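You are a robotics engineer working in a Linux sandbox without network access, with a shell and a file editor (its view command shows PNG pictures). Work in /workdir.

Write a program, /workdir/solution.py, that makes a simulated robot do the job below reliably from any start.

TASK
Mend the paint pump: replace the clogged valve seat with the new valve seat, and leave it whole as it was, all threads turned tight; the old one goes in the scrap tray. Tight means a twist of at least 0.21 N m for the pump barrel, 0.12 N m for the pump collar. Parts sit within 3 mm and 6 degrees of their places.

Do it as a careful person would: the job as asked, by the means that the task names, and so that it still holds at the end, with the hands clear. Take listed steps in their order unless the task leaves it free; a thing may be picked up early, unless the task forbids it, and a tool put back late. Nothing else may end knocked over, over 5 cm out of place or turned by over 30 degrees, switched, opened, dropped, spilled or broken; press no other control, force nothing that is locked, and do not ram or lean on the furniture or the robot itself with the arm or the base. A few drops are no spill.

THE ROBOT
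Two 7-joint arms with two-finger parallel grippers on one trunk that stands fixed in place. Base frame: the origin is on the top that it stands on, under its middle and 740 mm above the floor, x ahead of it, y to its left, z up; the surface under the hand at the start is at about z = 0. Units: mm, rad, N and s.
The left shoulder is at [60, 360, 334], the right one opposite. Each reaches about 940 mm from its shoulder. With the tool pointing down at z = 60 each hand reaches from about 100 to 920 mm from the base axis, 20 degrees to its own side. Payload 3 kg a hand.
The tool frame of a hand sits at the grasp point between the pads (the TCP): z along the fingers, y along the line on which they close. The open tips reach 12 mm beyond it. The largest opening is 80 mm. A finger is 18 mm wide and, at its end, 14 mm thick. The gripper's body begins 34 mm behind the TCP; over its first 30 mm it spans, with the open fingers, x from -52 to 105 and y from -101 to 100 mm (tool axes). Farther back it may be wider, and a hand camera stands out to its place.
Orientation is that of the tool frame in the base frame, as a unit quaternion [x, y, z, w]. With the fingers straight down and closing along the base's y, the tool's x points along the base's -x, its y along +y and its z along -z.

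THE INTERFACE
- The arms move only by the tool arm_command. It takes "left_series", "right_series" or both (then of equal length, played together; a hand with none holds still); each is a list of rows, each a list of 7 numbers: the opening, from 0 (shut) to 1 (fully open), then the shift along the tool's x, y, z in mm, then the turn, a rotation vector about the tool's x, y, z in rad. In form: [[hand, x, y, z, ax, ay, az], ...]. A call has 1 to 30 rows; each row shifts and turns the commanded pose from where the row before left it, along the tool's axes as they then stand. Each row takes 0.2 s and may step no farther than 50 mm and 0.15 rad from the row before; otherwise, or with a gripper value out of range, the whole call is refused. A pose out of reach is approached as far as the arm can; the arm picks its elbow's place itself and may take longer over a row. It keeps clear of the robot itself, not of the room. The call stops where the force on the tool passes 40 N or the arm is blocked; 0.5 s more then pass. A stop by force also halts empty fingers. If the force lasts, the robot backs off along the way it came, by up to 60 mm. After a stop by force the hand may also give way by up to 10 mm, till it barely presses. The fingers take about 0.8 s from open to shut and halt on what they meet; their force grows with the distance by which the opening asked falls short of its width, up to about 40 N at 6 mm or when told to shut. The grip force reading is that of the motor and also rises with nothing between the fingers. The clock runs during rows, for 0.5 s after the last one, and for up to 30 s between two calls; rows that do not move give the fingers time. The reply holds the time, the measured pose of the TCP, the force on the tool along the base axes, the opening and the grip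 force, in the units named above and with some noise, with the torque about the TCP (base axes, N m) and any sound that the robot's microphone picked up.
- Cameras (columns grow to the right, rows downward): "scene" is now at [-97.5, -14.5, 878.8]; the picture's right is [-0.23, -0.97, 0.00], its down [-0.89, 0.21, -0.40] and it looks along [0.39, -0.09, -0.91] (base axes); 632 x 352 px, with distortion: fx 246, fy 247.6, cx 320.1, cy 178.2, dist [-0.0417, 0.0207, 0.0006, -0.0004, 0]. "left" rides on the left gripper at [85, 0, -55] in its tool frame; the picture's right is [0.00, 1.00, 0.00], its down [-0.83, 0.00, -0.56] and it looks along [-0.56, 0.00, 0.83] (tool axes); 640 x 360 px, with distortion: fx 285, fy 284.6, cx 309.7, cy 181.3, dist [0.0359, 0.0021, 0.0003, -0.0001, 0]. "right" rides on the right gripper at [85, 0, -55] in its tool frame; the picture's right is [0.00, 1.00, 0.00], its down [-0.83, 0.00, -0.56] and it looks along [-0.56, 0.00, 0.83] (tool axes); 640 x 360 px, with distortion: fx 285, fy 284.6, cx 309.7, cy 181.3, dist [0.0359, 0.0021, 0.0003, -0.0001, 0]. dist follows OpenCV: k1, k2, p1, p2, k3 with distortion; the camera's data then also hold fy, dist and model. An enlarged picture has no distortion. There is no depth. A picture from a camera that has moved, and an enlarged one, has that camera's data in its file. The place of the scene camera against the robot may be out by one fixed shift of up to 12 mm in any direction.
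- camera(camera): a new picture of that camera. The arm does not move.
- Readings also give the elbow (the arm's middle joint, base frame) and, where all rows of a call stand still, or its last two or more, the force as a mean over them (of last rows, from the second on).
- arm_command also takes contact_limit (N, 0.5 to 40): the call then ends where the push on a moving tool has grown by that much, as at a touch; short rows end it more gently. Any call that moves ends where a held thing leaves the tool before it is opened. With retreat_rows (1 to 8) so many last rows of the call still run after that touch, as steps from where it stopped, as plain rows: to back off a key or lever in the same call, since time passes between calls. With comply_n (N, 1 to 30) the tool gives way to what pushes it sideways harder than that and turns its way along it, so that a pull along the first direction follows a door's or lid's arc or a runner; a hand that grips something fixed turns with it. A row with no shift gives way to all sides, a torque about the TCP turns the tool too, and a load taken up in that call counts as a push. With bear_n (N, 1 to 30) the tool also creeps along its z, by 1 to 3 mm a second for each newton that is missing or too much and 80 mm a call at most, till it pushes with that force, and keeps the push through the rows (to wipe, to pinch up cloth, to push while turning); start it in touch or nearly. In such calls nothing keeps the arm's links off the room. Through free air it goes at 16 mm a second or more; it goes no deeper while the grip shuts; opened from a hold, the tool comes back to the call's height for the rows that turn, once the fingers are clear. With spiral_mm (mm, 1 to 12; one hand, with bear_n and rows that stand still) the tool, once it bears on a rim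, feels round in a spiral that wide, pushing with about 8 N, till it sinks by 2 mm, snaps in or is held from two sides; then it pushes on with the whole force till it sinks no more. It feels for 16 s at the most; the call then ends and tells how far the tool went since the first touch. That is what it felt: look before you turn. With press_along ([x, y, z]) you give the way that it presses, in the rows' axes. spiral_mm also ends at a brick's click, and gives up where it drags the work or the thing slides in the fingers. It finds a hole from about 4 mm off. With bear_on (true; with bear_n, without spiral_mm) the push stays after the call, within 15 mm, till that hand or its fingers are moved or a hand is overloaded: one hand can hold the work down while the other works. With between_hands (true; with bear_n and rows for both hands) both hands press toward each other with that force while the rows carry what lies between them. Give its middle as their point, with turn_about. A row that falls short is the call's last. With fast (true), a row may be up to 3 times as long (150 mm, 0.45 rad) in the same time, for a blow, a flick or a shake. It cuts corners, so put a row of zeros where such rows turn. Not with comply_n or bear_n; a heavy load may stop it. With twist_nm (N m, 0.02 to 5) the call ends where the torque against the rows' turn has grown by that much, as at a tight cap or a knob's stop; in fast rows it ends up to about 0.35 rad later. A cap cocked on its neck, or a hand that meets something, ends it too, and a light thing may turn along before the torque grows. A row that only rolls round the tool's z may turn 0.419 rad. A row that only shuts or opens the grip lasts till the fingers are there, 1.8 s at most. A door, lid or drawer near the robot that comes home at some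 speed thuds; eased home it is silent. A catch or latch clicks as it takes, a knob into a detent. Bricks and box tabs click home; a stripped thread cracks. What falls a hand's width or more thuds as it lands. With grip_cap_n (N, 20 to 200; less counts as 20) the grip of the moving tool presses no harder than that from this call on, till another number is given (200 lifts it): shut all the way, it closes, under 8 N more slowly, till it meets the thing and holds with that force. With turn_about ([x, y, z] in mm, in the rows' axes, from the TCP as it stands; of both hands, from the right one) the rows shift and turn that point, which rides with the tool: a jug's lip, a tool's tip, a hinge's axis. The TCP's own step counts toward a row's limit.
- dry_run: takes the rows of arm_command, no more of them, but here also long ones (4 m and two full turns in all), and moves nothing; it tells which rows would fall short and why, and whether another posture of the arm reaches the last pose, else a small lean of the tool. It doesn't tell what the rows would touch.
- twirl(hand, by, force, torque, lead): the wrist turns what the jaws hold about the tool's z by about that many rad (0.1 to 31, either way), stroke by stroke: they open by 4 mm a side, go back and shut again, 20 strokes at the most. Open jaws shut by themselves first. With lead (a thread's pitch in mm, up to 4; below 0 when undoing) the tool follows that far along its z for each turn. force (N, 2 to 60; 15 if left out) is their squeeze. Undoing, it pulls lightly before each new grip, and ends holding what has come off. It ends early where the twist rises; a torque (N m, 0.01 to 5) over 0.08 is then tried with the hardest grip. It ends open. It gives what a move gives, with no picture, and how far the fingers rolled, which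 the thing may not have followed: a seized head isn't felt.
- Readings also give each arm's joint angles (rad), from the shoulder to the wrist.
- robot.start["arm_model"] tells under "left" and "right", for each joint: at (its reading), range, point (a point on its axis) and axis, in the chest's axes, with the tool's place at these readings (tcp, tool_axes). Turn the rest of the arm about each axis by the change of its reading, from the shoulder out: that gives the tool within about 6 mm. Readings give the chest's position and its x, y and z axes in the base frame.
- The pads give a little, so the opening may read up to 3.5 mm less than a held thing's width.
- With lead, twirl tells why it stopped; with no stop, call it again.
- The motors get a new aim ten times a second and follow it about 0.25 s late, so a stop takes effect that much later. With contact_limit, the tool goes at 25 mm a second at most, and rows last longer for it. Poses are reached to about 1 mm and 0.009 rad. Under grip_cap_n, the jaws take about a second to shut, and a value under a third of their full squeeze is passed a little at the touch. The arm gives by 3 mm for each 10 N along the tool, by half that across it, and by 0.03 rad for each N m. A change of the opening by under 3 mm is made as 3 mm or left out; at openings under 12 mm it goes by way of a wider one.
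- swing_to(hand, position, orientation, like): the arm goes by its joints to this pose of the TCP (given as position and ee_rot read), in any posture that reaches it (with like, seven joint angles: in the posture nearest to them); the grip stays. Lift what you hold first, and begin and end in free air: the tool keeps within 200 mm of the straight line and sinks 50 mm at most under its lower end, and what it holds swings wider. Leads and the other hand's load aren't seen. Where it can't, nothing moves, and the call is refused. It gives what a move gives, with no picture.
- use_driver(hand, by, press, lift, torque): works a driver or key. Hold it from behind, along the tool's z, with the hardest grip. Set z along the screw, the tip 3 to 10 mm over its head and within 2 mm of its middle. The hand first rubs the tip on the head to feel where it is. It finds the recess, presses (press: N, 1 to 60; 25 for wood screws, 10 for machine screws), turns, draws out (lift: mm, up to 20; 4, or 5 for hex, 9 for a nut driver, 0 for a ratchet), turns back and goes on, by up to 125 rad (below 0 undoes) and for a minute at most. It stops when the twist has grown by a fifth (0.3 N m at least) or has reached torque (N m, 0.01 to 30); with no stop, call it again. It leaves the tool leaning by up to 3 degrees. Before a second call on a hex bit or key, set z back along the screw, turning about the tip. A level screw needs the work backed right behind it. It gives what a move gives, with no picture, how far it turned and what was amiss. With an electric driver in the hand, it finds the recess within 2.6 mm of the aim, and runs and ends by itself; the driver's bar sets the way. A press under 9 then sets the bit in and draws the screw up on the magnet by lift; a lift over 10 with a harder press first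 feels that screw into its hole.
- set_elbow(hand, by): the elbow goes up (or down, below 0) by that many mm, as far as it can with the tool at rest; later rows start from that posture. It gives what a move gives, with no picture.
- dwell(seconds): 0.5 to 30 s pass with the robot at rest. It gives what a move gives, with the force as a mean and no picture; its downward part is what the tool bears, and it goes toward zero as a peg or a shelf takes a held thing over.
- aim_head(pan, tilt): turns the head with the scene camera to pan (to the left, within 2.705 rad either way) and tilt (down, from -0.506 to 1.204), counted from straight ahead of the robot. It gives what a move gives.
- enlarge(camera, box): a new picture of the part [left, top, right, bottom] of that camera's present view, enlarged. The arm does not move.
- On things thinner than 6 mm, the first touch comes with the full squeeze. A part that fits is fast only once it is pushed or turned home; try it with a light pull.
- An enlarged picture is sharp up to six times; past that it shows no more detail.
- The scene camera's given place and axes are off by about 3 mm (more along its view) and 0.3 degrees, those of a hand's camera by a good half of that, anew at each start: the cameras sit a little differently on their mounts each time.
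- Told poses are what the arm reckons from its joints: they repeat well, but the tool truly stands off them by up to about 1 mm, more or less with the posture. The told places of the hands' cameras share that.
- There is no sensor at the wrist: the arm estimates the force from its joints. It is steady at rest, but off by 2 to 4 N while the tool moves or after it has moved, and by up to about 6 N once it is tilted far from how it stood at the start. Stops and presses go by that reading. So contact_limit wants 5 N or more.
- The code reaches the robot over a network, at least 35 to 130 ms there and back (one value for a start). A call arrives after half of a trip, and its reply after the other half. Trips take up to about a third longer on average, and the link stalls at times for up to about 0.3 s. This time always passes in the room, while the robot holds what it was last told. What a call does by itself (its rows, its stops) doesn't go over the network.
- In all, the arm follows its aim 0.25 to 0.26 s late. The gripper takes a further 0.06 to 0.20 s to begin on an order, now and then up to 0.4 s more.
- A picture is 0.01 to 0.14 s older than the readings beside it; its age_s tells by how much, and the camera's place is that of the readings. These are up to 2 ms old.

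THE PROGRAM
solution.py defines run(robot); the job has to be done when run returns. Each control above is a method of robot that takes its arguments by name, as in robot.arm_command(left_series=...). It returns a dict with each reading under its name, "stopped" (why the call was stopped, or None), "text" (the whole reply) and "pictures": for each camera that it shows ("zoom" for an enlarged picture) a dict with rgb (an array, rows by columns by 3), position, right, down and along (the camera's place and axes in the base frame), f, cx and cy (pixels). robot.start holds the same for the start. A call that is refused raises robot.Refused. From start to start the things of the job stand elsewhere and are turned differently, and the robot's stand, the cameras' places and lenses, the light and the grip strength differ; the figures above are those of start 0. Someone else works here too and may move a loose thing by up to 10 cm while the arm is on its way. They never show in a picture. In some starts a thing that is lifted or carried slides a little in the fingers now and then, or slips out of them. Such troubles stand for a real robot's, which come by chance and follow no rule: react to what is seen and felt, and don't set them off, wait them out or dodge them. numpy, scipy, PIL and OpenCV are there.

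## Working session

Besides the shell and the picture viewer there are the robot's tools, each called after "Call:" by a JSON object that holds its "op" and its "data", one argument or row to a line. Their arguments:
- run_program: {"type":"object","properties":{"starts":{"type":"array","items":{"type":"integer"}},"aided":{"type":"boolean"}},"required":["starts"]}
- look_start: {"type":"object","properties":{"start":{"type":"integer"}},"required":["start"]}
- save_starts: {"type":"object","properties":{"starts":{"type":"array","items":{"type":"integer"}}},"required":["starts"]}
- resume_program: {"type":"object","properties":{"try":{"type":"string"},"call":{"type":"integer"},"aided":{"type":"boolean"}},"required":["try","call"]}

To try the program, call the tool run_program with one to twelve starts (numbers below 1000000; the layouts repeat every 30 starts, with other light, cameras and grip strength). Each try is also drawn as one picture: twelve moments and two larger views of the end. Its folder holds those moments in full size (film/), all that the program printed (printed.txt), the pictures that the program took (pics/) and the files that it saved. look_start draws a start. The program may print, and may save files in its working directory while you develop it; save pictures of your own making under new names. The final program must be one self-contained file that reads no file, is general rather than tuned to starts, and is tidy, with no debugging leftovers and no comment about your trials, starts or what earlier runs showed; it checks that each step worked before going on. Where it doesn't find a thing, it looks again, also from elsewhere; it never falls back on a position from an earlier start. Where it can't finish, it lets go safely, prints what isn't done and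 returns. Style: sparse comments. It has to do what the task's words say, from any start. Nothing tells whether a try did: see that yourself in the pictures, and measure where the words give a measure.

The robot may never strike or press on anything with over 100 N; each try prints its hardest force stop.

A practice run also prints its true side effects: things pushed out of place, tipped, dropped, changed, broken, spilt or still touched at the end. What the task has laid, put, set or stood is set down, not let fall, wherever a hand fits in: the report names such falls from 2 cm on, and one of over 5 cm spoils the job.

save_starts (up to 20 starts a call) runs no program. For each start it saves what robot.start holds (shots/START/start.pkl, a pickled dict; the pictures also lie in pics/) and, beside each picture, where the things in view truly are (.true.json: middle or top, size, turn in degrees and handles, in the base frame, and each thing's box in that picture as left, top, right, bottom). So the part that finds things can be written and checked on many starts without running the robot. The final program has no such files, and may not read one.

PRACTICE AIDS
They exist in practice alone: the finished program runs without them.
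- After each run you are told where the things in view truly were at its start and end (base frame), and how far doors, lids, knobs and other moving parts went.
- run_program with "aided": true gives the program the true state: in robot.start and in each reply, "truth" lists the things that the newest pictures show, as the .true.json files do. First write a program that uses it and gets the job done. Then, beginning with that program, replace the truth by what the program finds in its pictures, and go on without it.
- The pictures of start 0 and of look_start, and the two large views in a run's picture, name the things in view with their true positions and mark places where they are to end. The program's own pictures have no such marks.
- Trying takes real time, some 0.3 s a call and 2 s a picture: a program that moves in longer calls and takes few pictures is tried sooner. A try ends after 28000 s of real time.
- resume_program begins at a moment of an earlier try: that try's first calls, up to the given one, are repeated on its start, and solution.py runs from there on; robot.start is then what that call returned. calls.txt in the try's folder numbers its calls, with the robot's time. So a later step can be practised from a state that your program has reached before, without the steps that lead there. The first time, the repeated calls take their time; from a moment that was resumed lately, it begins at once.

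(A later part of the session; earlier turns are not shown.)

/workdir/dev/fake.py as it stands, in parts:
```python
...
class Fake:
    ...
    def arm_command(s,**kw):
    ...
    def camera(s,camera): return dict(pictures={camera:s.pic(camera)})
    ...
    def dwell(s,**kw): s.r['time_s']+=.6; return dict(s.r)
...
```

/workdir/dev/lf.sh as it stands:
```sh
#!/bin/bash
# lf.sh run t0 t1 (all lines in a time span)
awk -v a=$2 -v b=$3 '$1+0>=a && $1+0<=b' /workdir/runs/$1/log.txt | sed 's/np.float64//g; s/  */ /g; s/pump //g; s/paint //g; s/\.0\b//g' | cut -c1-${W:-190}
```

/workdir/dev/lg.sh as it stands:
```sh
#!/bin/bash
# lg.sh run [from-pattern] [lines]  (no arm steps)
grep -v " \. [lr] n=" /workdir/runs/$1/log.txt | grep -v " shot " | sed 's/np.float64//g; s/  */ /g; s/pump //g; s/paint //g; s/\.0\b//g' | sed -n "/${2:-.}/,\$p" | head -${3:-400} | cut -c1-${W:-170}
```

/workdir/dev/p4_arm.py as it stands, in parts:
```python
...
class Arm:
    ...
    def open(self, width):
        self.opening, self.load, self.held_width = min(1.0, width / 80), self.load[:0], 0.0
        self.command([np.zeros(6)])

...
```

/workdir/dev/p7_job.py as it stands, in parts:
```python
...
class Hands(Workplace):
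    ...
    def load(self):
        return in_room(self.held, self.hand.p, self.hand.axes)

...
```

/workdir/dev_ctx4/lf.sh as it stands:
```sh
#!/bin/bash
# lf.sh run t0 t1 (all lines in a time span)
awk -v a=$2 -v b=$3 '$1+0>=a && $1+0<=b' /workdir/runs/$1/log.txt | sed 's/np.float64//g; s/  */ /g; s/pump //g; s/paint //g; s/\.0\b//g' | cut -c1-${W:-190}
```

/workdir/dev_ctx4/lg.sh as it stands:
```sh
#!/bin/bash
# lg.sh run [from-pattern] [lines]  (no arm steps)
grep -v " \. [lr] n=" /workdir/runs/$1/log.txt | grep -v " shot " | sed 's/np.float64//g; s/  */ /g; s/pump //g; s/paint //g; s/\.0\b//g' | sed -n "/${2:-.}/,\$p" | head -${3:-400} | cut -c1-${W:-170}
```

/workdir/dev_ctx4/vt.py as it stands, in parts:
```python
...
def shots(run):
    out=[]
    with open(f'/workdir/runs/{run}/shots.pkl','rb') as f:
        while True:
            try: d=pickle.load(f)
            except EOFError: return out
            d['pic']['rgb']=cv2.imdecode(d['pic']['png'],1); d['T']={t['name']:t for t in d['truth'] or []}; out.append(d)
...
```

```bash
cd /workdir && W=200 bash dev/lg.sh 030_start10 "PLAN barrel" 60; echo; W=200 bash dev/lg.sh 030_start6 "PLAN barrel" 60
```

```text
 568.3 PLAN barrel r [-37. 65.]
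 570.4 parked [291.61 299.95 0. ] 0.86 [('barrel', [291, 300, 46], 19, 0), ('head', [269, 299, 112], -179, 0)]
 570.4 nozzle -177.48254828720155
 576 cap [-0.01 -1.38 0.31] 0.95 [('barrel', [290, 300, 46], 19, 0), ('head', [269, 299, 112], -179, 0)]
 584.7 cap [-0.14 -0.85 0.38] 0.92 [('barrel', [201, 98, 274], 105, 0), ('head', [199, 78, 341], -93, 0)]
 605.3 cap [ 0.34 -1.71 0.42] 0.93 [('barrel', [202, 100, 274], 105, 0), ('head', [202, 80, 340], -93, 0)]
 633.4 cap [ 0.29 -1.51 0.04] 0.93 [('barrel', [201, 98, 274], 105, 0), ('head', [200, 77, 340], -93, 0)]
 662.4 cap [-0.11 -1.55 0.73] 0.91 [('barrel', [200, 100, 275], 105, 1), ('head', [199, 79, 341], -93, 1)]
 688.7 cap [ 0.36 -1.13 -0.1 ] 0.9 [('barrel', [202, 98, 274], 105, 1), ('head', [201, 78, 340], -93, 1)]
 714.3 TROUBLE the barrel does not go over the parts ['mend:1878', 'put_on_barrel:1793']
 727.1 leaflet (array([ 361.5, -202.5, 0. ]), (-0.0824999999999995)) tray (array([ 189.5, -194.5, 0. ]), (1.2999999999999998))
 727.1 PLAN parking [290. 300.] -40
 744.6 cap [ 0.24 -0.48 0.73] 0.93 [('barrel', [287, 299, 91], 15, 0), ('head', [267, 296, 157], -172, 0)]
 750.9 set down barrel 0.1
 753.7 parked [290.64 299.71 0. ] 0.85 [('barrel', [290, 300, 46], 15, 0), ('head', [269, 297, 112], -172, 0)]
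 753.7 nozzle -171.78283548765174
 776.5 tub [199.16 100.04] 0.83 [('tub', [200, 100, 72], -90, 0)]
 776.5 stack spring [ 0.64 0.74 -0.32] 0 0.65 [('spring', [201, 100, 189], -88, 0)]
 776.5 stack cage [0.73 0.59 0.51] 0 0.9 [('poppet cage', [201, 100, 164], -89, 0)]
 776.5 PLAN strokes r [ 50. 140.]
 799.9 tub [201.63 100.7 ] 0.85 [('tub', [200, 100, 72], -90, 0)]
 804.5 PLAN barrel r [-31. 65.]
 806.5 parked [290.63 300.04 0. ] 0.75 [('barrel', [290, 300, 46], 15, 0), ('head', [269, 297, 112], -172, 0)]
 806.5 nozzle -171.0349984728953
 814.5 cap [-0.38 -0.9 0.29] 0.94 [('barrel', [289, 299, 46], 14, 0), ('head', [269, 297, 112], -172, 0)]
 822.9 cap [-0.27 -0.99 0.35] 0.93 [('barrel', [202, 99, 275], 96, 0), ('head', [201, 78, 341], -91, 0)]
 841.4 barrel set on 8.967824126819835
 847.6 twist -0.01 [-6.7 -3.2 11.3]
 854.7 tub [201.93 100.66] 0.94 [('tub', [200, 100, 72], -90, 0)]
 854.7 barrel [ 0.06 -0.02 7.59] 0.74 [('barrel', [200, 100, 186], -44, 0), ('collar', [200, 100, 230], -44, 0), ('head', [200, 79, 270], -92, 0)]
 854.7 stroke [-140. 0.2 0.3] rise 7.74 7.59
 859.1 tub [201.94 100.87] 0.95 [('tub', [200, 100, 72], -90, 0)]
 859.1 barrel [ 0.01 -0.09 7.34] 0.75 [('barrel', [200, 100, 186], -44, 0), ('collar', [200, 100, 230], -44, 0), ('head', [200, 79, 270], -92, 0)]
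 867.2 give [-0.6 0.7] draw [-0.81 0.07]
 873.5 twist -0.02 [ 3.1 -7.9 8.4]
 880.5 tub [201.66 100.8 ] 0.95 [('tub', [200, 100, 72], -90, 0)]
 880.5 barrel [0.15 0.03 6.58] 0.72 [('barrel', [200, 100, 185], 175, 0), ('collar', [200, 100, 229], 175, 0), ('head', [200, 79, 270], -92, 0)]
 880.5 stroke [-140. -0.1 -0.3] rise 6.57 6.58
 887.8 give [-0.4 0.4] draw [-0.65 0.11]
 894 twist 0.16 [ 4.1 -5.8 10.2]
 901.3 tub [201.9 100.98] 0.93 [('tub', [200, 100, 72], -90, 0)]
 901.3 barrel [-0.08 0.07 5.12] 0.76 [('barrel', [200, 100, 184], 35, 0), ('collar', [200, 100, 228], 35, 0), ('head', [200, 79, 270], -92, 0)]
 901.3 stroke [-140. 0.2 -0.1] rise 5.32 5.12
 907.3 give [-0.7 0.7] draw [-0.79 0. ]
 913.6 twist 0.13 [ 3. -3.6 11.2]
 921.6 tub [201.81 101.1 ] 0.94 [('tub', [200, 100, 72], -90, 0)]
 921.6 barrel [-0.11 -0. 3.73] 0.75 [('barrel', [200, 100, 183], -104, 0), ('collar', [200, 100, 227], -104, 0), ('head', [200, 79, 270], -92, 0)]
 921.6 stroke [-140. -0.1 -0.2] rise 4.03 3.73
 929.1 give [-1.1 1. ] draw [-0.73 -0.07]
 935.4 twist 0.2 [ 4.9 -7.5 12.4]
 942.4 tub [202. 101.09] 0.95 [('tub', [200, 100, 72], -90, 0)]
 942.4 barrel [-0.17 0.07 2.91] 0.71 [('barrel', [200, 100, 181], 115, 0), ('collar', [200, 100, 225], 115, 0), ('head', [200, 79, 270], -92, 0)]
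 942.4 stroke [-140. -0. -0.2] rise 2.87 2.91
 950.6 give [-0.8 0.9] draw [-0.85 -0.06]
 956.8 twist 0.13 [ 4.3 -5.8 7.6]
 963.8 tub [201.91 101.26] 0.94 [('tub', [200, 100, 72], -90, 0)]
 963.8 barrel [-0.25 -0.07 1.67] 0.77 [('barrel', [200, 100, 180], -24, 0), ('collar', [200, 100, 224], -24, 0), ('head', [200, 79, 270], -92, 0)]
 963.8 stroke [-140. 0. -0.2] rise 1.7 1.67
 971.3 give [-0.8 0.6] draw [-0.66 -0.14]
 974.9 twist 0.02 [ 3.6 -4.1 9.7]

 563.3 PLAN barrel l [58. 65.]
 565.2 parked [382.01 300.89 0. ] 0.8 [('barrel', [381, 300, 46], 48, 0), ('head', [381, 279, 112], -90, 0)]
 565.2 nozzle -90.99770573373179
 570.6 cap [-0.29 -0.01 0.88] 0.94 [('barrel', [382, 299, 46], 47, 0), ('head', [381, 278, 112], -90, 0)]
 577.6 cap [-0.48 0.06 0.67] 0.93 [('barrel', [300, 150, 274], 49, 0), ('head', [300, 130, 341], -88, 0)]
 601.4 cap [-0.12 -0.09 0.79] 0.92 [('barrel', [302, 151, 274], 50, 0), ('head', [302, 131, 340], -89, 0)]
 625.3 cap [ 0.32 -0.22 0.95] 0.91 [('barrel', [300, 149, 275], 49, 0), ('head', [301, 128, 341], -89, 0)]
 649.2 cap [-0.27 -0.46 0.63] 0.92 [('barrel', [299, 150, 274], 49, 1), ('head', [300, 129, 340], -89, 1)]
 677.6 cap [-0.03 0.1 0.84] 0.92 [('barrel', [302, 149, 274], 49, 1), ('head', [302, 128, 340], -89, 1)]
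 701.2 TROUBLE the barrel does not go over the parts ['mend:1878', 'put_on_barrel:1793']
 708.8 leaflet (array([473.5, -99.5, 0. ]), (-0.16499999999999956)) tray (array([173.5, -62.5, 0. ]), (0.25))
 708.8 PLAN parking [380. 300.] 60
 718.3 cap [-1.71 -0.61 0.79] 0.93 [('barrel', [379, 300, 91], 49, 1), ('head', [379, 278, 157], -88, 1)]
 724.3 set down barrel -0.5
 727.3 parked [380.77 299.77 0. ] 0.79 [('barrel', [380, 298, 46], 49, 0), ('head', [380, 277, 112], -88, 0)]
 727.3 nozzle -88.94010236858625
 737.9 tub [301.39 150.9 ] 0.83 [('tub', [300, 150, 72], -90, 0)]
 737.9 stack spring [ 0.15 -0.38 -1.07] 3 0.7 [('spring', [300, 151, 189], -90, 0)]
 737.9 stack cage [-0.25 0.85 -0.44] 1 0.86 [('poppet cage', [300, 150, 164], -89, 0)]
 737.9 PLAN strokes l [ 60. 150.]
 743.3 tub [301.23 150.98] 0.85 [('tub', [300, 150, 72], -90, 0)]
 747.8 PLAN barrel l [60. 65.]
 749.7 parked [380.7 299.66 0. ] 0.78 [('barrel', [380, 298, 46], 49, 0), ('head', [380, 277, 112], -88, 0)]
 749.7 nozzle -89.05475711078411
 755.5 cap [-0.67 -0.85 0.6 ] 0.93 [('barrel', [381, 298, 46], 48, 0), ('head', [381, 277, 112], -89, 0)]
 762.5 cap [-0.84 -0.78 0.68] 0.93 [('barrel', [301, 151, 275], 48, 0), ('head', [301, 129, 342], -89, 0)]
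 784.7 cap [-0.13 -1.14 0.78] 0.93 [('barrel', [302, 151, 274], 48, 0), ('head', [303, 130, 341], -89, 0)]
 801.3 cap [-0.06 -0.49 0.59] 0.93 [('barrel', [300, 148, 273], 49, 0), ('head', [301, 127, 340], -88, 0)]
 823.2 cap [-0.48 -0.43 0.21] 0.92 [('barrel', [300, 150, 274], 48, 1), ('head', [300, 129, 340], -88, 1)]
 848.6 barrel set on 9.04692013790546
 855.2 twist 0.05 [-0.6 -6. 3.9]
 863 tub [300.64 151.4 ] 0.93 [('tub', [300, 150, 72], -90, 0)]
 863 barrel [ 0.01 -0.01 7.66] 0.77 [('barrel', [300, 150, 186], -102, 0), ('collar', [300, 150, 230], -102, 0), ('head', [300, 130, 270], -89, 0)]
 863 stroke [-150. -0.4 0.4] rise 7.76 7.66
 867.4 tub [300.43 151.55] 0.96 [('tub', [300, 150, 72], -90, 0)]
 867.4 barrel [-0.07 0.01 7.44] 0.79 [('barrel', [300, 150, 186], -102, 0), ('collar', [300, 150, 230], -102, 0), ('head', [300, 130, 270], -89, 0)]
 873.3 give [-0.7 0.3] draw [-0.01 -1.01]
 879.9 twist 0.13 [ 6.7 -2.3 6.9]
 887.3 tub [300.2 151.41] 0.93 [('tub', [300, 150, 72], -90, 0)]
 887.3 barrel [-0.04 0.02 6.51] 0.82 [('barrel', [300, 150, 185], 107, 0), ('collar', [300, 150, 229], 107, 0), ('head', [300, 130, 270], -89, 0)]
 887.3 stroke [-150. -0.1 0.2] rise 6.51 6.51
 893.3 give [ 0.1 -0.1] draw [ 0.13 -0.93]
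 899.9 twist -0.07 [ 2. -2.4 9.9]
 907.3 tub [300.24 151.4 ] 0.93 [('tub', [300, 150, 72], -90, 0)]
 907.3 barrel [-0.02 0.05 5.41] 0.84 [('barrel', [300, 150, 183], -44, 0), ('collar', [300, 150, 228], -44, 0), ('head', [300, 130, 270], -89, 0)]
 907.3 stroke [-150. -0. 0.2] rise 5.31 5.41
 912.8 give [-0.8 0.4] draw [ 0.11 -0.92]
 919.4 twist 0.02 [ 5. -0.4 12.2]
 926.6 tub [300.57 151.49] 0.93 [('tub', [300, 150, 72], -90, 0)]
 926.6 barrel [-0.03 -0.05 4.06] 0.83 [('barrel', [300, 150, 182], 166, 0), ('collar', [300, 150, 226], 166, 0), ('head', [300, 130, 270], -89, 0)]
 926.6 stroke [-150. 0.2 0.4] rise 4.06 4.06
 933.9 give [-0.7 0.3] draw [-0.09 -0.97]
 940.5 twist 0.16 [ 6.9 -2.1 5.1]
 947.9 tub [300.51 151.57] 0.93 [('tub', [300, 150, 72], -90, 0)]
 947.9 barrel [-0.08 -0.03 2.89] 0.83 [('barrel', [300, 150, 181], 16, 0), ('collar', [300, 150, 225], 16, 0), ('head', [300, 130, 270], -89, 0)]
 947.9 stroke [-150. -0.2 0.2] rise 2.83 2.89
 953.8 give [-0.5 0.2] draw [-0.05 -1.02]
 960.4 twist -0.13 [-0.2 -3.3 7.9]
 967.8 tub [300.37 151.7 ] 0.93 [('tub', [300, 150, 72], -90, 0)]
 967.8 barrel [-0.09 -0.15 1.47] 0.84 [('barrel', [300, 150, 180], -134, 0), ('collar', [300, 150, 224], -134, 0), ('head', [300, 130, 270], -89, 0)]
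```

```bash
cd /workdir && W=230 bash dev/lf.sh 030_start10 556 640 | grep -v " shot " | sed 's/stopped in row/STOP/; s/(right hand): the force on the tool changed by as much as was asked.*//; s/ q3=[-0-9.]*//'; echo;  W=230 bash dev/lf.sh 030_start10 820 843 | grep -v " shot " | sed 's/stopped in row/STOP/; s/(right hand): the force on the tool changed by as much as was asked.*//; s/ q3=[-0-9.]*//'
```

```text
 556.3 . r n=1 p=[200. 101.1 170.7] s=[-30. -0.] w=38.6 f=[0.5 0.3 0.2] tz=0.11 
 558.5 . r n=8 p=[199.3 101. 250.7] s=[-30. -0.1] w=38.6 f=[ 0.3 -0.1 -1.6] tz=-0.27 
 558.5 tub [200.36 100.85] 0.82 [('tub', [200, 100, 72], -90, 0)]
 558.5 stack spring [-0.4 0.06 0.14] 1 0.61 [('spring', [200, 101, 189], -90, 0)]
 558.5 stack cage [-0.06 0.47 -0.45] 0 0.81 [('poppet cage', [200, 100, 165], -90, 0)]
 563.6 . r n=14 p=[251. 160.2 199.9] s=[49.9 65.1] w=38.6 f=[-0.2 -1.7 -3. ] tz=-0.04 
 563.6 tub [201.76 100.7 ] 0.82 [('tub', [200, 100, 72], -90, 0)]
 568.3 . r n=12 p=[352.9 256. 103.7] s=[-36.6 65. ] w=38.6 f=[ 1. -1.1 -0.1] tz=-0.07 
 568.3 PLAN barrel r [-37. 65.]
 570.4 . r n=1 p=[352.8 255.9 103.6] s=[-36.4 64.9] w=58.6 f=[ 1. -1. -0.2] tz=-0.07 
 570.4 parked [291.61 299.95 0. ] 0.86 [('barrel', [291, 300, 46], 19, 0), ('head', [269, 299, 112], -179, 0)]
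 570.4 nozzle -177.48254828720155
 573.7 . r n=7 p=[293.4 298.8 68.3] s=[-36.5 65.3] w=58.6 f=[ 1.7 -1.5 -0.6] tz=0.08 
 576 . r n=1 p=[293.6 298.6 68.4] s=[-36.5 65.3] w=38 f=[ 2. -1.3 -0.7] tz=0.09 
 576 cap [-0.01 -1.38 0.31] 0.95 [('barrel', [290, 300, 46], 19, 0), ('head', [269, 299, 112], -179, 0)]
 578.8 . r n=3 p=[293.5 298.6 80. ] s=[-36.5 65.3] w=38 f=[ 1.9 -1. -2.4] tz=-0.12 
 580 . r n=3 p=[293.7 298.6 108.2] s=[-36.5 65.3] w=38 f=[ 1.1 -1.9 -1.4] tz=-0.16 
 584.7 . r n=19 p=[202.7 101.8 296.7] s=[49.8 65.2] w=38 f=[-0.6 -2. -4.3] tz=0.03 
 584.7 cap [-0.14 -0.85 0.38] 0.92 [('barrel', [201, 98, 274], 105, 0), ('head', [199, 78, 341], -93, 0)]
 587.4 . r n=3 p=[202.7 102.7 276.1] s=[50.3 65.3] w=38 f=[ 0. -1. -4.2] tz=0.08 
 589.4 . r n=1 p=[202.9 102.7 276.2] s=[50.2 65.2] w=38 f=[ 0. -0.9 -4.1] tz=0.09 
 591.3 . r n=1 p=[203.8 102.7 275.9] s=[50.2 65.2] w=38 f=[-0.1 -1.5 -4.8] tz=0.02 
 593.2 . r n=1 p=[203.7 102.4 276.8] s=[50.2 65.2] w=38 f=[-0.3 -1.8 -5. ] tz=-0.05 
 596.6 . r n=8 p=[203.1 102.6 244.7] s=[50.3 65.1] w=38 f=[-0.2 -1.9 -3.5] tz=0.15 {'contact_limit': 7} 
 600 . r n=8 p=[203.1 102.6 223.1] s=[50.2 65.2] w=38 f=[ 1.1 -1.4 -2.2] tz=-0.01 {'contact_limit': 7} ["STOP 8 
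 601.2 . r n=4 p=[203.1 102.6 222.7] s=[50.3 65.3] w=38 f=[ 0.8 -1.6 -2.9] tz=-0.08 {'contact_limit': 5} ["STOP 3 
 604.4 . r n=13 p=[204. 102.9 296.7] s=[49.7 65.3] w=38 f=[ 0.4 -0.7 -5.8] tz=-0.13 
 605.3 . r n=1 p=[203.9 103.9 296. ] s=[50.3 65.7] w=38 f=[ 0.9 -1.1 -4.2] tz=-0.07 
 605.3 cap [ 0.34 -1.71 0.42] 0.93 [('barrel', [202, 100, 274], 105, 0), ('head', [202, 80, 340], -93, 0)]
 608 . r n=3 p=[204.4 103.6 276.3] s=[50.1 65.3] w=38 f=[ 0.1 -0.2 -2.7] tz=0.26 
 610 . r n=1 p=[204.4 103.6 276.5] s=[50.1 65.3] w=38 f=[ 0.2 -0.3 -2.7] tz=0.25 
 611.9 . r n=1 p=[205.5 104.8 276.2] s=[50.1 65.3] w=38 f=[-0.7 0.2 -2.5] tz=0.24 
 613.8 . r n=1 p=[205.4 103.7 275.9] s=[50.1 65.3] w=38 f=[-0.6 -1. -2.8] tz=0.15 
 615.7 . r n=1 p=[205.6 103.8 275.7] s=[50.1 65.3] w=38 f=[-0.7 -2. -4.1] tz=0.05 
 617.7 . r n=1 p=[204.4 103.7 276.5] s=[50.1 65.3] w=38 f=[ 0.9 -1.5 -4.6] tz=-0.13 
 621 . r n=8 p=[204.9 104.5 245.2] s=[49.8 65.2] w=38 f=[ 0.6 -1.6 -3.5] tz=0.17 {'contact_limit': 7} 
 622.9 . r n=1 p=[204.9 104.4 245. ] s=[49.8 65.2] w=38 f=[ 0.5 -1.5 -3.6] tz=0.18 
 624.8 . r n=1 p=[204.7 103.6 245.2] s=[49.8 65.2] w=38 f=[ 0.2 -1.3 -4.2] tz=0.14 
 628.1 . r n=8 p=[204.2 103.4 223.1] s=[49.8 65.4] w=38 f=[-0.2 -1.6 -2.4] tz=0.02 {'contact_limit': 7} ["STOP 8 
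 629.2 . r n=4 p=[204.3 103.3 223.1] s=[50.1 65.4] w=38 f=[-0.8 -1.8 -1.8] tz=-0.01 {'contact_limit': 5} ["STOP 2 
 632.5 . r n=13 p=[204.2 103. 295.7] s=[49.9 65. ] w=38 f=[ 0.4 -2. -5. ] tz=-0.28 
 633.4 . r n=1 p=[202.6 101.1 296.2] s=[50.1 65. ] w=38 f=[-0.1 -0.1 -4.4] tz=-0.03 
 633.4 cap [ 0.29 -1.51 0.04] 0.93 [('barrel', [201, 98, 274], 105, 0), ('head', [200, 77, 340], -93, 0)]
 636.1 . r n=3 p=[201.6 101.4 276.1] s=[50. 64.7] w=38 f=[-0.1 -1.1 -3.2] tz=0.05 
 638.1 . r n=1 p=[201.7 101.2 276.3] s=[50. 64.8] w=38 f=[-0.2 -1. -3.5] tz=0.06 
 640 . r n=1 p=[202.5 100. 276.5] s=[50. 64.8] w=38 f=[ 0.5 -1. -3.3] tz=-0.03 

 822.9 . r n=18 p=[204.6 102.6 296.9] s=[50.3 65. ] w=37.1 f=[ 0.3 -2.3 -3.6] tz=-0.14 
 822.9 cap [-0.27 -0.99 0.35] 0.93 [('barrel', [202, 99, 275], 96, 0), ('head', [201, 78, 341], -91, 0)]
 825.7 . r n=3 p=[203.8 103.5 276.2] s=[49.7 65. ] w=37.1 f=[-0.1 -1.7 -2.3] tz=0.02 
 829 . r n=8 p=[203.9 103.2 245.8] s=[50.3 65. ] w=37.1 f=[ 0.4 -0.8 -2.7] tz=0.03 {'contact_limit': 7} 
 831 . r n=1 p=[204. 103.2 246.1] s=[50.2 64.9] w=37.1 f=[ 0.4 -0.7 -2.7] tz=0.04 
 832.9 . r n=1 p=[203.1 102.9 244.6] s=[50.2 64.9] w=37.1 f=[ 1.3 -0.7 -3. ] tz=0 
 834.8 . r n=1 p=[204.2 102.9 245.7] s=[50.2 64.9] w=37.1 f=[ 1.5 -0.8 -3.7] tz=-0.09 
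 838.1 . r n=8 p=[203.4 102.8 215.7] s=[49.8 65. ] w=37.1 f=[-0.5 -1.1 -3.2] tz=0.08 {'contact_limit': 7} 
 841.4 . r n=10 p=[202.5 103.6 209.7] s=[49.9 64.9] w=37.1 f=[ 0.3 -1.8 -2.5] tz=-0.11 {'contact_limit': 6} ["STOP 8 
 841.4 barrel set on 8.967824126819835
```

```bash
cd /workdir && W=230 bash dev/lf.sh 030_start6 577 650 | grep -v " shot " | sed 's/stopped in row/STOP/; s/(left hand): the force on the tool changed by as much as was asked.*//; s/ q3=[-0-9.]*//'; echo;  W=230 bash dev/lf.sh 030_start6 822 850 | grep -v " shot " | sed 's/stopped in row/STOP/; s/(left hand): the force on the tool changed by as much as was asked.*//; s/ q3=[-0-9.]*//'; grep -c " cap " runs/030_*/log.txt
```

```text
 577.6 . l n=12 p=[301.3 154.4 297.3] s=[59.8 65. ] w=37.5 f=[-0.6 -2.1 -3.9] tz=-0.06 
 577.6 cap [-0.48 0.06 0.67] 0.93 [('barrel', [300, 150, 274], 49, 0), ('head', [300, 130, 341], -88, 0)]
 580.2 . l n=3 p=[302.5 154.5 276.6] s=[60.1 65.1] w=37.5 f=[-2.5 -3. -3. ] tz=0.01 
 582.1 . l n=1 p=[302.4 153.5 276.5] s=[60.1 65.1] w=37.5 f=[-2.4 -3.7 -3.2] tz=-0.05 
 584 . l n=1 p=[302.4 154.5 277.3] s=[60.1 65.1] w=37.5 f=[-2. -4.3 -3.9] tz=-0.06 
 585.9 . l n=1 p=[301.6 153.7 277. ] s=[60.1 65.1] w=37.5 f=[-3. -3.9 -5. ] tz=0.13 
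 589.1 . l n=8 p=[301.9 153.6 246.3] s=[60.3 65.2] w=37.5 f=[-1.6 -1.6 -3.9] tz=0.07 {'contact_limit': 7} 
 591 . l n=1 p=[302.9 154.5 245.8] s=[60.2 65.3] w=37.5 f=[-2.6 -2. -4.3] tz=0.05 
 592.9 . l n=1 p=[302.5 153.6 246.2] s=[60.2 65.3] w=37.5 f=[-2.6 -2. -4.2] tz=0.09 
 596.2 . l n=8 p=[302.7 153.6 223.8] s=[59.7 65.3] w=37.5 f=[-1.9 -1.5 -0.6] tz=0.16 {'contact_limit': 7} ["STOP 8 
 597.3 . l n=4 p=[302.8 153.6 223.8] s=[59.7 65.3] w=37.5 f=[-1.9 -1.2 -0.5] tz=-0.06 {'contact_limit': 5} ["STOP 3 
 600.5 . l n=13 p=[301.5 153.6 296.8] s=[59.7 65.2] w=37.5 f=[-2.4 -2. -4. ] tz=-0.16 
 601.4 . l n=1 p=[303.6 155.6 296.4] s=[60.3 65.3] w=37.5 f=[-1.6 -2. -4.5] tz=-0.05 
 601.4 cap [-0.12 -0.09 0.79] 0.92 [('barrel', [302, 151, 274], 50, 0), ('head', [302, 131, 340], -89, 0)]
 604.1 . l n=3 p=[302.9 155.4 277.3] s=[59.8 64.9] w=37.5 f=[-2.3 -0.9 -4.5] tz=0.18 
 605.9 . l n=1 p=[303.2 155.5 277.4] s=[59.6 64.8] w=37.5 f=[-1.9 -1. -4.4] tz=0.2 
 609.2 . l n=8 p=[302.9 154.8 246.3] s=[60.2 65.1] w=37.5 f=[-3. -2.7 -4.4] tz=0.12 {'contact_limit': 7} 
 611.1 . l n=1 p=[303. 155.4 246. ] s=[60.2 65.1] w=37.5 f=[-2.1 -2.8 -3.9] tz=0.1 
 613 . l n=1 p=[303. 155.3 246. ] s=[60.2 65.1] w=37.5 f=[-2.1 -2.9 -4. ] tz=0.09 
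 614.9 . l n=1 p=[302.9 156.6 245.8] s=[60.2 65.1] w=37.5 f=[-1.9 -2.8 -4. ] tz=0.07 
 616.7 . l n=1 p=[302.1 155.9 246.1] s=[60.2 65.1] w=37.5 f=[-1.9 -2.7 -4.9] tz=-0.03 
 620.1 . l n=8 p=[303. 155.3 223.7] s=[60.1 65.1] w=37.5 f=[ 0.8 -2.2 -3. ] tz=-0.16 {'contact_limit': 7} ["STOP 8 
 621.2 . l n=4 p=[303. 155.3 223.7] s=[60.1 65.1] w=37.5 f=[-0.5 -1.9 -3.2] tz=-0.03 {'contact_limit': 5} ["STOP 3 
 624.4 . l n=13 p=[302.9 155.9 296.4] s=[60.1 65.1] w=37.5 f=[-2.8 -2.1 -4.9] tz=-0.04 
 625.3 . l n=1 p=[302.1 152.6 297.7] s=[60.1 65.1] w=37.5 f=[-2.3 -2.4 -5.1] tz=-0.02 
 625.3 cap [ 0.32 -0.22 0.95] 0.91 [('barrel', [300, 149, 275], 49, 0), ('head', [301, 128, 341], -89, 0)]
 627.9 . l n=3 p=[301.2 151.9 277.1] s=[59.5 64.6] w=37.5 f=[-1.2 -1. -4.3] tz=0.09 
 629.8 . l n=1 p=[301.4 152.8 277.3] s=[59.5 64.6] w=37.5 f=[-1.1 -1.3 -4.1] tz=0 
 633.1 . l n=8 p=[300.8 152.4 245.5] s=[60. 64.1] w=37.5 f=[ 0.5 -3.2 -4.3] tz=-0.1 {'contact_limit': 7} 
 635 . l n=1 p=[300.8 152.4 245.7] s=[60. 64.1] w=37.5 f=[ 0.4 -3.1 -4.2] tz=-0.1 
 636.9 . l n=1 p=[301.6 151.6 246.1] s=[60. 64.1] w=37.5 f=[-0.3 -2.8 -3.5] tz=-0.06 
 638.7 . l n=1 p=[301.7 151.6 246.2] s=[60. 64.1] w=37.5 f=[-0.3 -3.1 -3.4] tz=-0.09 
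 640.6 . l n=1 p=[300.6 151.8 245.8] s=[60. 64.1] w=37.5 f=[-0.5 -3.4 -3.7] tz=-0.12 
 643.7 . l n=8 p=[300.6 152.5 226.2] s=[60.3 64.6] w=37.5 f=[-2. -0.5 -3.9] tz=0.11 {'contact_limit': 7} ["STOP 7 
 645.1 . l n=5 p=[301.1 152.7 223.4] s=[60.3 64.5] w=37.5 f=[-1.6 -0.8 -4.2] tz=0.19 {'contact_limit': 5} ["STOP 4 
 648.3 . l n=13 p=[301. 152.5 297.3] s=[60.3 64.5] w=37.5 f=[-1.5 -2.7 -5.6] tz=-0.07 
 649.2 . l n=1 p=[301.2 154.3 296.9] s=[59.8 64.8] w=37.5 f=[-0.5 -3.4 -5.3] tz=-0.27 
 649.2 cap [-0.27 -0.46 0.63] 0.92 [('barrel', [299, 150, 274], 49, 1), ('head', [300, 129, 340], -89, 1)]

 822.3 . l n=13 p=[302. 152. 296.5] s=[59.9 63.7] w=37.3 f=[-1.1 -1.7 -4.8] tz=-0.12 
 823.2 . l n=1 p=[301.1 153.6 296.3] s=[60. 64.] w=37.3 f=[-1.6 -1.1 -5. ] tz=0.01 
 823.2 cap [-0.48 -0.43 0.21] 0.92 [('barrel', [300, 150, 274], 48, 1), ('head', [300, 129, 340], -88, 1)]
 825.8 . l n=3 p=[302. 153.6 276.5] s=[59.9 63.7] w=37.3 f=[-2.8 -1.8 -3.7] tz=0.15 
 827.7 . l n=1 p=[302. 153.6 276.7] s=[60.1 63.7] w=37.3 f=[-2.7 -1.9 -3.8] tz=0.13 
 829.6 . l n=1 p=[301.1 154.1 276.4] s=[60.1 63.7] w=37.3 f=[-2.6 -1.7 -4. ] tz=0.04 
 831.5 . l n=1 p=[301.1 154.1 276.4] s=[60.1 63.7] w=37.3 f=[-2.6 -1.7 -4.1] tz=0.04 
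 833.3 . l n=1 p=[301.1 154.1 276.4] s=[60.1 63.7] w=37.3 f=[-2.6 -1.7 -4.1] tz=0.06 
 836.6 . l n=8 p=[301.7 153.7 245. ] s=[60.1 63.7] w=37.3 f=[-0.3 -2.1 -3.9] tz=0.07 {'contact_limit': 7} 
 839.9 . l n=8 p=[302. 153.8 216.9] s=[60. 64.] w=37.3 f=[ 0.2 -1.1 -4.2] tz=-0.06 {'contact_limit': 7} 
 841.8 . l n=1 p=[301.4 153.5 216.9] s=[60. 64.] w=37.3 f=[-0.4 -1.2 -3.9] tz=-0.05 
 843.7 . l n=1 p=[301.5 153.6 216.8] s=[60. 64.] w=37.3 f=[-0.3 -1.4 -4.1] tz=-0.06 
 845.6 . l n=1 p=[301.4 154.6 216.7] s=[60. 64.1] w=37.3 f=[-0.1 -1.2 -4.3] tz=0.01 
 848.6 . l n=11 p=[302. 153.5 209.7] s=[60. 64.] w=37.3 f=[ 2.9 -3.9 -4.8] tz=-0.21 {'contact_limit': 6} ["STOP 7 
 848.6 barrel set on 9.04692013790546
runs/030_start1/log.txt:3
runs/030_start10/log.txt:10
runs/030_start14/log.txt:3
runs/030_start16/log.txt:3
runs/030_start18/log.txt:3
runs/030_start2/log.txt:3
runs/030_start4/log.txt:4
runs/030_start5/log.txt:3
runs/030_start6/log.txt:13
runs/030_start9/log.txt:3
```

```bash
cd /workdir && grep -E " (59[0-9]|60[01])\.[0-9] s" runs/030_start10/calls.txt; grep -E " (589|59[0-7])\.[0-9] s" runs/030_start6/calls.txt; python3 - <<'EOF'
import pickle
def loadall(p):
    out=[]
    with open(p,'rb') as f:
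        while True:
            try: out.append(pickle.load(f))
            except EOFError: return out
S=loadall('runs/018_start9/shots.pkl')
print(type(S[0]))
S=S[0] if isinstance(S[0],list) else S
for s in S:
    for o in s.get('truth') or []:
        if 'plunger' in o['name']: print(o); break
    else: continue
    break
EOF
ls runs/012_start0/pics runs/009_start0/pics runs/007_start0/pics | head -60
```

```text
371 590.5 s dwell
372 591.3 s arm_command
373 592.4 s dwell
374 593.2 s arm_command
375 594.4 s dwell
376 596.6 s arm_command
377 597.7 s dwell
378 600.0 s arm_command
379 601.2 s arm_command
413 589.1 s arm_command
414 590.2 s dwell
415 591.0 s arm_command
416 592.1 s dwell
417 592.9 s arm_command
418 594.0 s dwell
419 596.2 s arm_command
420 597.3 s arm_command
<class 'list'>
{'name': 'pump plunger', 'centre': [350.0, 100.0, 236.0], 'size': [25.0, 25.0, 64.0], 'yaw': -90.0, 'tilt': 0, 'foot_top_z': [204.0, 268.0]}
runs/007_start0/pics:
080_zoom.json
080_zoom.png
084_zoom.json
084_zoom.png
088_zoom.json
088_zoom.png
095_zoom.json
095_zoom.png
098_zoom.json
098_zoom.png
109_right.json
109_right.png
117_right.json
117_right.png

runs/009_start0/pics:
139_right.json
139_right.png
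144_right.json
144_right.png
148_right.json
148_right.png
152_right.json
152_right.png

runs/012_start0/pics:
000_left.json
000_left.png
000_right.json
000_right.png
000_scene.json
000_scene.png
003_zoom.json
003_zoom.png
006_zoom.json
006_zoom.png
012_zoom.json
012_zoom.png
014_zoom.json
014_zoom.png
016_zoom.json
016_zoom.png
```

```bash
cd /workdir && cat > solution.py <<'EOF'
import numpy as np
from scipy.spatial.transform import Rotation as Rot
def log(*a):
    with open('log.txt','a') as f: print(*a,file=f)
def run(robot):
    r=robot.dwell(seconds=0.5)
    R=Rot.from_quat(r['right_ee_rot']).as_matrix()
    def step(d):
        q=robot.arm_command(right_series=[[0.0,*map(float,np.array(d)@R),0,0,0]])
        r=robot.dwell(seconds=0.6)
        T={o['name']:o for o in robot.camera(camera='right').get('truth') or []}
        T.update({o['name']:o for o in robot.camera(camera='scene').get('truth') or []})
        log(r['right_position'],r['right_force'],q['stopped'],[(n[-6:],T[n]['centre'],T[n]['tilt'],T[n].get('foot_top_z')) for n in ('pump barrel','pump head','pump plunger','spring','poppet cage') if n in T])
        return r['right_force'][2]
    step([0,0,-14])
    for k in range(14):
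        if step([0,0,-1.5])>22: break
EOF
```

```text
(no output)
```

Call:
{"op": "resume_program", "data": {
  "try": "030_start10",
  "call": 377,
  "aided": true
}}

```text
start 10: the program ran to its end; ended at 633 s after 61 calls; force stops 0; side effects: pump barrel is still touched; picture: runs/032_start10/film.png
truly, at the start (base frame, mm): valve seat middle [116.0, -48.0, 10.0], turned -39.0 degrees; pump barrel middle [200.0, 100.0, 178.0], turned -90.0 degrees; pump collar middle [200.0, 100.0, 222.0], turned -90.0 degrees; pump head middle [200.0, 79.0, 270.0], turned -90.0 degrees; pump scrap top [186.0, -194.0, 4.0], turned -106.0 degrees; leaflet middle [451.0, -212.0, 133.0], turned -94.0 degrees
truly, at the end (base frame, mm): pump barrel middle [200.0, 100.0, 187.0], turned 105.0 degrees; pump collar middle [200.0, 100.0, 231.0], turned 105.0 degrees; pump head middle [200.0, 79.0, 270.0], turned -92.0 degrees; clogged valve seat middle [190.0, -194.0, 14.0], turned 15.0 degrees; pump scrap top [186.0, -194.0, 4.0], turned -106.0 degrees; paint tub middle [200.0, 100.0, 72.0], turned -90.0 degrees; scrap tray middle [186.0, -194.0, 14.0], turned -106.0 degrees; leaflet middle [451.0, -212.0, 133.0], turned -94.0 degrees
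```

```bash
cd /workdir && cat runs/032_start10/log.txt | sed 's/\.0\b//g' | cut -c1-260
```

```text
[203.4, 102.3, 230.8] [0.4, -1.4, -3.1] None [('barrel', [201, 99, 208], 0, [162, 255]), ('p head', [200, 79, 275], 0, [260, 289])]
[203.4, 102.2, 229.5] [-0.6, -1, -3.5] None [('barrel', [201, 99, 207], 0, [161, 253]), ('p head', [200, 79, 274], 0, [259, 288])]
[203.4, 102.2, 227.7] [0, -0.3, -3.8] None [('barrel', [201, 99, 206], 0, [159, 252]), ('p head', [200, 79, 272], 0, [258, 286])]
[203.4, 102.3, 226.4] [-0.4, -0.1, -3.9] None [('barrel', [201, 99, 204], 0, [158, 250]), ('p head', [200, 79, 270], 0, [256, 285])]
[203.5, 102.2, 224.9] [-0.5, -0.3, -3.8] None [('barrel', [201, 99, 203], 0, [157, 249]), ('p head', [200, 78, 270], 0, [256, 284])]
[203.5, 102.2, 223.6] [0.1, -0.8, -3.1] None [('barrel', [201, 99, 201], 0, [155, 247]), ('p head', [200, 78, 270], 0, [256, 284])]
[203.4, 102.7, 222.9] [1, -1, 0.2] None [('barrel', [201, 99, 201], 0, [155, 247]), ('p head', [200, 79, 270], 0, [256, 285])]
[203.4, 102.6, 222.8] [0.6, -0.5, 6.1] None [('barrel', [201, 99, 201], 0, [154, 247]), ('p head', [200, 79, 270], 0, [256, 285])]
[203.1, 103.2, 222.7] [0.7, -1.8, 9.2] None [('barrel', [201, 100, 201], 1, [154, 247]), ('p head', [200, 80, 271], 0, [256, 285])]
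[203.1, 103.1, 222.5] [0.7, -1.5, 12] None [('barrel', [200, 100, 200], 1, [154, 247]), ('p head', [199, 80, 271], 1, [256, 285])]
[203.5, 102.4, 215.3] [0.6, -1.9, -3.1] None [('barrel', [201, 99, 193], 0, [147, 239]), ('p head', [200, 78, 270], 0, [256, 284])]
[203.5, 102.3, 214.2] [0, -1.5, -2.4] None [('barrel', [201, 99, 192], 0, [146, 238]), ('p head', [200, 78, 270], 0, [256, 284])]
[203.7, 102.3, 212.3] [-0.4, -1.9, -2.9] None [('barrel', [201, 99, 190], 0, [144, 237]), ('p head', [200, 78, 270], 0, [256, 284])]
[203.7, 102.3, 210.8] [-1.5, -1.6, -2.5] None [('barrel', [201, 99, 189], 1, [142, 235]), ('p head', [200, 78, 270], 0, [256, 284])]
[202.7, 102.7, 209.4] [-2.8, 0.5, -3.5] None [('barrel', [200, 100, 187], 0, [141, 233]), ('p head', [200, 79, 270], 0, [256, 284])]
```

```bash
cd /workdir && sed -i 's/right/left/g' solution.py && sed -i 's/range(14)/range(13)/' solution.py && grep -E " 64[0-5]\.[0-9] s" runs/030_start6/calls.txt
```

```text
459 640.6 s arm_command
460 641.7 s dwell
461 643.7 s arm_command
462 645.1 s arm_command
```

Call:
{"op": "resume_program", "data": {
  "try": "030_start6",
  "call": 418,
  "aided": true
}}

```text
start 6: the program ran to its end; ended at 626 s after 57 calls; force stops 0; side effects: pump barrel is still touched; picture: runs/033_start6/film.png
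truly, at the start (base frame, mm): valve seat middle [169.0, 157.0, 10.0], turned 17.0 degrees; pump barrel middle [300.0, 150.0, 178.0], turned -90.0 degrees; pump collar middle [300.0, 150.0, 222.0], turned -90.0 degrees; pump head middle [300.0, 129.0, 270.0], turned -90.0 degrees; pump scrap top [174.0, -61.0, 4.0], turned -166.0 degrees; leaflet middle [562.0, -113.0, 133.0], turned -99.0 degrees
truly, at the end (base frame, mm): pump barrel middle [301.0, 150.0, 190.0], turned 50.0 degrees; pump collar middle [301.0, 150.0, 234.0], turned 50.0 degrees; pump head middle [301.0, 129.0, 270.0], turned -88.0 degrees; clogged valve seat middle [173.0, -63.0, 14.0], turned -72.0 degrees; pump scrap top [174.0, -61.0, 4.0], turned -166.0 degrees; paint tub middle [300.0, 150.0, 72.0], turned -90.0 degrees; scrap tray middle [174.0, -61.0, 14.0], turned -166.0 degrees; leaflet middle [562.0, -113.0, 133.0], turned -99.0 degrees
```

```bash
cd /workdir && cat runs/033_start6/log.txt | sed 's/\.0\b//g' | cut -c1-260;  W=210 bash dev/lg.sh 030_start2 "PLAN new" 75
```

```text
[302.3, 153, 232.2] [-1.7, -1.8, -3.1] None [('barrel', [300, 149, 209], 0, [163, 255]), ('p head', [301, 129, 276], 0, [261, 290])]
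[303.1, 153.1, 230.7] [-1.6, -1.2, -3] None [('barrel', [301, 149, 208], 0, [162, 254]), ('p head', [302, 129, 274], 0, [260, 289])]
[303.1, 153.6, 228.7] [-1.8, -0.8, -3.7] None [('barrel', [301, 150, 206], 0, [160, 252]), ('p head', [302, 129, 272], 0, [258, 287])]
[303.1, 153.4, 227.6] [-1.8, -1, -3] None [('barrel', [301, 150, 205], 0, [159, 251]), ('p head', [302, 129, 271], 0, [257, 286])]
[303, 153.5, 226.6] [-1.6, -0.9, -3.3] None [('barrel', [301, 150, 204], 0, [157, 250]), ('p head', [301, 129, 270], 0, [256, 284])]
[303.3, 153.5, 224.3] [-1.4, -0.4, -3] None [('barrel', [301, 150, 201], 0, [155, 248]), ('p head', [301, 129, 270], 0, [256, 284])]
[303, 153.4, 223.2] [-1.4, -0.8, -3.7] None [('barrel', [301, 150, 200], 0, [154, 246]), ('p head', [301, 129, 270], 0, [256, 284])]
[303.1, 153.4, 222.1] [-1.5, -0.8, -3.5] None [('barrel', [301, 150, 199], 0, [153, 245]), ('p head', [301, 129, 270], 0, [256, 284])]
[303, 153.4, 219.8] [-1.1, -1.2, -3.6] None [('barrel', [301, 150, 197], 0, [151, 243]), ('p head', [301, 129, 270], 0, [256, 284])]
[303.1, 153.4, 218.8] [-1.9, -1.1, -3.4] None [('barrel', [301, 149, 196], 0, [150, 242]), ('p head', [301, 129, 270], 0, [256, 284])]
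[302.8, 154.1, 216.9] [-1.9, -1.1, -2.4] None [('barrel', [301, 150, 194], 0, [148, 240]), ('p head', [301, 129, 270], 0, [256, 284])]
[302.9, 154, 215.8] [-1.9, -1.1, -2.8] None [('barrel', [301, 150, 193], 0, [147, 239]), ('p head', [301, 129, 270], 0, [256, 284])]
[302.9, 153.9, 213.9] [-1.8, -1.7, -3.2] None [('barrel', [301, 150, 191], 0, [145, 237]), ('p head', [301, 129, 270], 0, [256, 284])]
[303.1, 153.8, 212.7] [-2.1, -1.4, -3.6] None [('barrel', [301, 150, 190], 0, [144, 236]), ('p head', [301, 129, 270], 0, [256, 284])]
 435.3 PLAN new r [315. 47. 47.]
 437.3 take new seat [89. -7.62 10. ] 0.92 [('valve seat', [88, -7, 10], -168, 0)]
 443.6 gripped [0.18 0.21 0.19] 17.4
 447.4 TROUBLE a part slipped from the right hand ['mend:1876', 'insert:1530', 'fetch:1500', 'take:1379', 'lift:1400', 'nudge:672', 'command:633', 'check_grip:645']
 469.2 leaflet (array([439.5, 33.5, 0. ]), (-0.0699999999999995)) tray (array([292.75, -91.25, 0. ]), (1.2249999999999999))
 480.5 tub [249.28 100.04] 0.8 [('tub', [250, 99, 72], -89, 0)]
 480.5 stack new seat [0.04 0.13 0.79] 1 0 [('valve seat', [107, -32, 10], -155, 0)]
 486.8 identify new seat [113.95 -31.15 0. ] [(180, (0.86)), (0, (0.84)), (58, (0.48)), (58, (0.48))]
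 497.8 identify new seat [107.11 -31.19 0. ] [(0, (0.85)), (180, (0.62)), (58, (0.46)), (58, (0.44))]
 497.8 found new seat [106.68 -32.1 10. ] 0 0.85 [('valve seat', [107, -32, 10], -155, 0)]
 497.8 PLAN strokes l [ 50. 150.]
 515.7 PLAN new r [315. 47. 47.]
 517.8 take new seat [107.53 -32.38 10. ] 0.93 [('valve seat', [107, -32, 10], -155, 0)]
 528 gripped [0.05 0.21 0.05] 17.1
 531.8 TROUBLE there is no room to set the new seat down ['mend:1876', 'insert:1530', 'fetch:1507', 'carry:1437']
 546.1 leaflet (array([439.5, 33. , 0. ]), (-0.0699999999999995)) tray (array([292.75, -90.5 , 0. ]), (1.2125))
 567.7 set down new seat 5.8
 583 tub [249.16 99.96] 0.82 [('tub', [250, 99, 72], -89, 0)]
 583 stack new seat [-0.01 -0.08 -0.16] 0 0 [('valve seat', [210, 66, 136], -130, 60)]
 590.1 identify new seat [211.48 66.94 124. ] [(58, (0.77)), (58, (0.77)), (112, (0.61)), (112, (0.6))]
 598.3 identify new seat [210.47 66.49 124. ] [(58, (0.76)), (58, (0.76)), (112, (0.44)), (112, (0.41))]
 598.3 found new seat [209.17 67.37 135.64] 58 0.76 [('valve seat', [210, 66, 136], -130, 60)]
 598.3 PLAN strokes l [ 50. 150.]
 609.7 PLAN new l [229. 17. 17.]
 612.6 take new seat [209. 66.59 135.64] 0.75 [('valve seat', [210, 66, 136], -130, 60)]
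 624.7 gripped [-0.92 -0.46 -0.28] 23.6
 636.6 TROUBLE a part slipped from the left hand ['mend:1876', 'insert:1528', 'stand_up:1487', '<genexpr>:1487', 'set_down:1476', 'carry:1431', 'reach:938', 'travel:691', 'go:666', 'move:659', 'command:633', 'c
 654.3 leaflet (array([439.5, 33.5, 0. ]), (-0.06999999999999944)) tray (array([292.75, -90.75, 0. ]), (1.2249999999999999))
 665.1 tub [249.09 100.01] 0.81 [('tub', [250, 99, 72], -89, 0)]
 665.1 stack new seat [0.25 0.09 0.57] 1 0 [('valve seat', [443, 260, 10], -12, 180)]
 671.6 identify new seat [442.36 259.68 0. ] [(0, (0.75)), (180, (0.72)), (58, (0.52)), (112, (0.49))]
 678.6 identify new seat [443.52 260.03 0. ] [(180, (0.63)), (0, (0.55)), (58, (0.52)), (58, (0.47))]
 678.6 found new seat [441.72 261.02 10. ] 180 0.63 [('valve seat', [443, 260, 10], -12, 180)]
 678.6 PLAN strokes l [ 50. 150.]
 714.7 PLAN new l [ 90. 41. -34.]
 716.9 take new seat [441.21 261.2 10. ] 0.57 [('valve seat', [443, 260, 10], -12, 180)]
 727.2 gripped [-0.02 1.3 -0.01] 23.6
 730.9 TROUBLE there is no room to set the new seat down ['mend:1876', 'insert:1528', 'stand_up:1487', '<genexpr>:1487', 'set_down:1476', 'carry:1437']
 738.7 leaflet (array([439. , 32.5, 0. ]), (-0.06749999999999949)) tray (array([292.75, -90.5 , 0. ]), (1.2125))
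 758.2 set down new seat 2.8
 772.6 tub [249.16 99.97] 0.82 [('tub', [250, 99, 72], -89, 0)]
 772.6 stack new seat [0.06 0.25 1.59] 1 0 [('valve seat', [225, 30, 134], -66, 0)]
 779.7 identify new seat [224.36 30.42 124. ] [(0, (0.83)), (180, (0.79)), (58, (0.52)), (58, (0.51))]
 788.5 identify new seat [224.52 30.02 124. ] [(0, (0.88)), (180, (0.52)), (58, (0.51)), (58, (0.46))]
 788.5 found new seat [223.17 30.16 134. ] 0 0.88 [('valve seat', [225, 30, 134], -66, 0)]
 788.5 PLAN strokes l [ 50. 150.]
 805.8 PLAN new r [0. 0. 0.]
 807.7 take new seat [224.74 29.76 134. ] 0.85 [('valve seat', [225, 30, 134], -66, 0)]
 815.9 gripped [ 0.09 -0.69 0. ] 17.4
 821.3 held new seat [0. 0. 0.] tilt 0 [0.77 0.76 0.71]
 824.3 held new seat [0.07 0.1 0.65] tilt 0.7 [0.67 0.78 0.73]
 824.3 tub [250.53 98.85] 0.69 [('tub', [250, 99, 72], -89, 0)]
 839.3 insert new seat 0.6 [ 0.04 0.62 136.65]
 842.1 tub [250.22 98.87] 0.82 [('tub', [250, 99, 72], -89, 0)]
 842.1 stack new seat [-0.19 -0.47 0.9 ] 1 0.88 [('valve seat', [250, 99, 146], -67, 0)]
 845.1 PLAN pop r [0. 0. 0.]
 847.5 take poppet [213.97 137.4 133. ] 0.82 [('steel poppet', [214, 137, 133], -85, 0)]
 854 gripped [-0.34 -0.49 0. ] 14.3
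 859.1 held poppet [0. 0. 0.] tilt -0 [0.68 0.66 0.65]
 861.9 held poppet [0. 0. 0.] tilt 0 [0.64 0.61 0.56]
 861.9 tub [250.25 98.92] 0.79 [('tub', [250, 99, 72], -89, 0)]
 869.7 insert poppet -0.1 [ 0.16 0.76 150. ]
 872.2 tub [250.22 98.99] 0.82 [('tub', [250, 99, 72], -89, 0)]
 872.2 stack poppet [-0.74 0.55 0.84] 0 0.94 [('steel poppet', [250, 100, 159], -84, 0)]
 875.3 PLAN cag r [0. 0. 0.]
 877.4 take cage [303.16 100.16 141.5 ] 0.91 [('poppet cage', [303, 100, 142], -89, 0)]
 886.4 gripped [-0.34 -0.52 0. ] 24.5
 892.3 held cage [-0.27 0.3 -0.17] tilt -0.6 [0.74 0.76 0.71]
 895.2 held cage [ 0. -0.21 0.52] tilt 0.1 [0.65 0.81 0.76]
 895.2 tub [250.49 98.9 ] 0.8 [('tub', [250, 99, 72], -89, 0)]
 904.9 insert cage 0.1 [ 0.06 0.58 147.15]
 908.6 tub [250.22 99.05] 0.8 [('tub', [250, 99, 72], -89, 0)]
 908.6 stack spring [ 0.6 0.67 -0.65] 0 0.7 [('spring', [250, 100, 189], -89, 0)]
 908.6 stack cage [ 0.22 0.45 -0.05] 0 0.88 [('poppet cage', [250, 100, 165], -90, 0)]
 925.3 tub [249.13 99.74] 0.83 [('tub', [250, 99, 72], -89, 0)]
```

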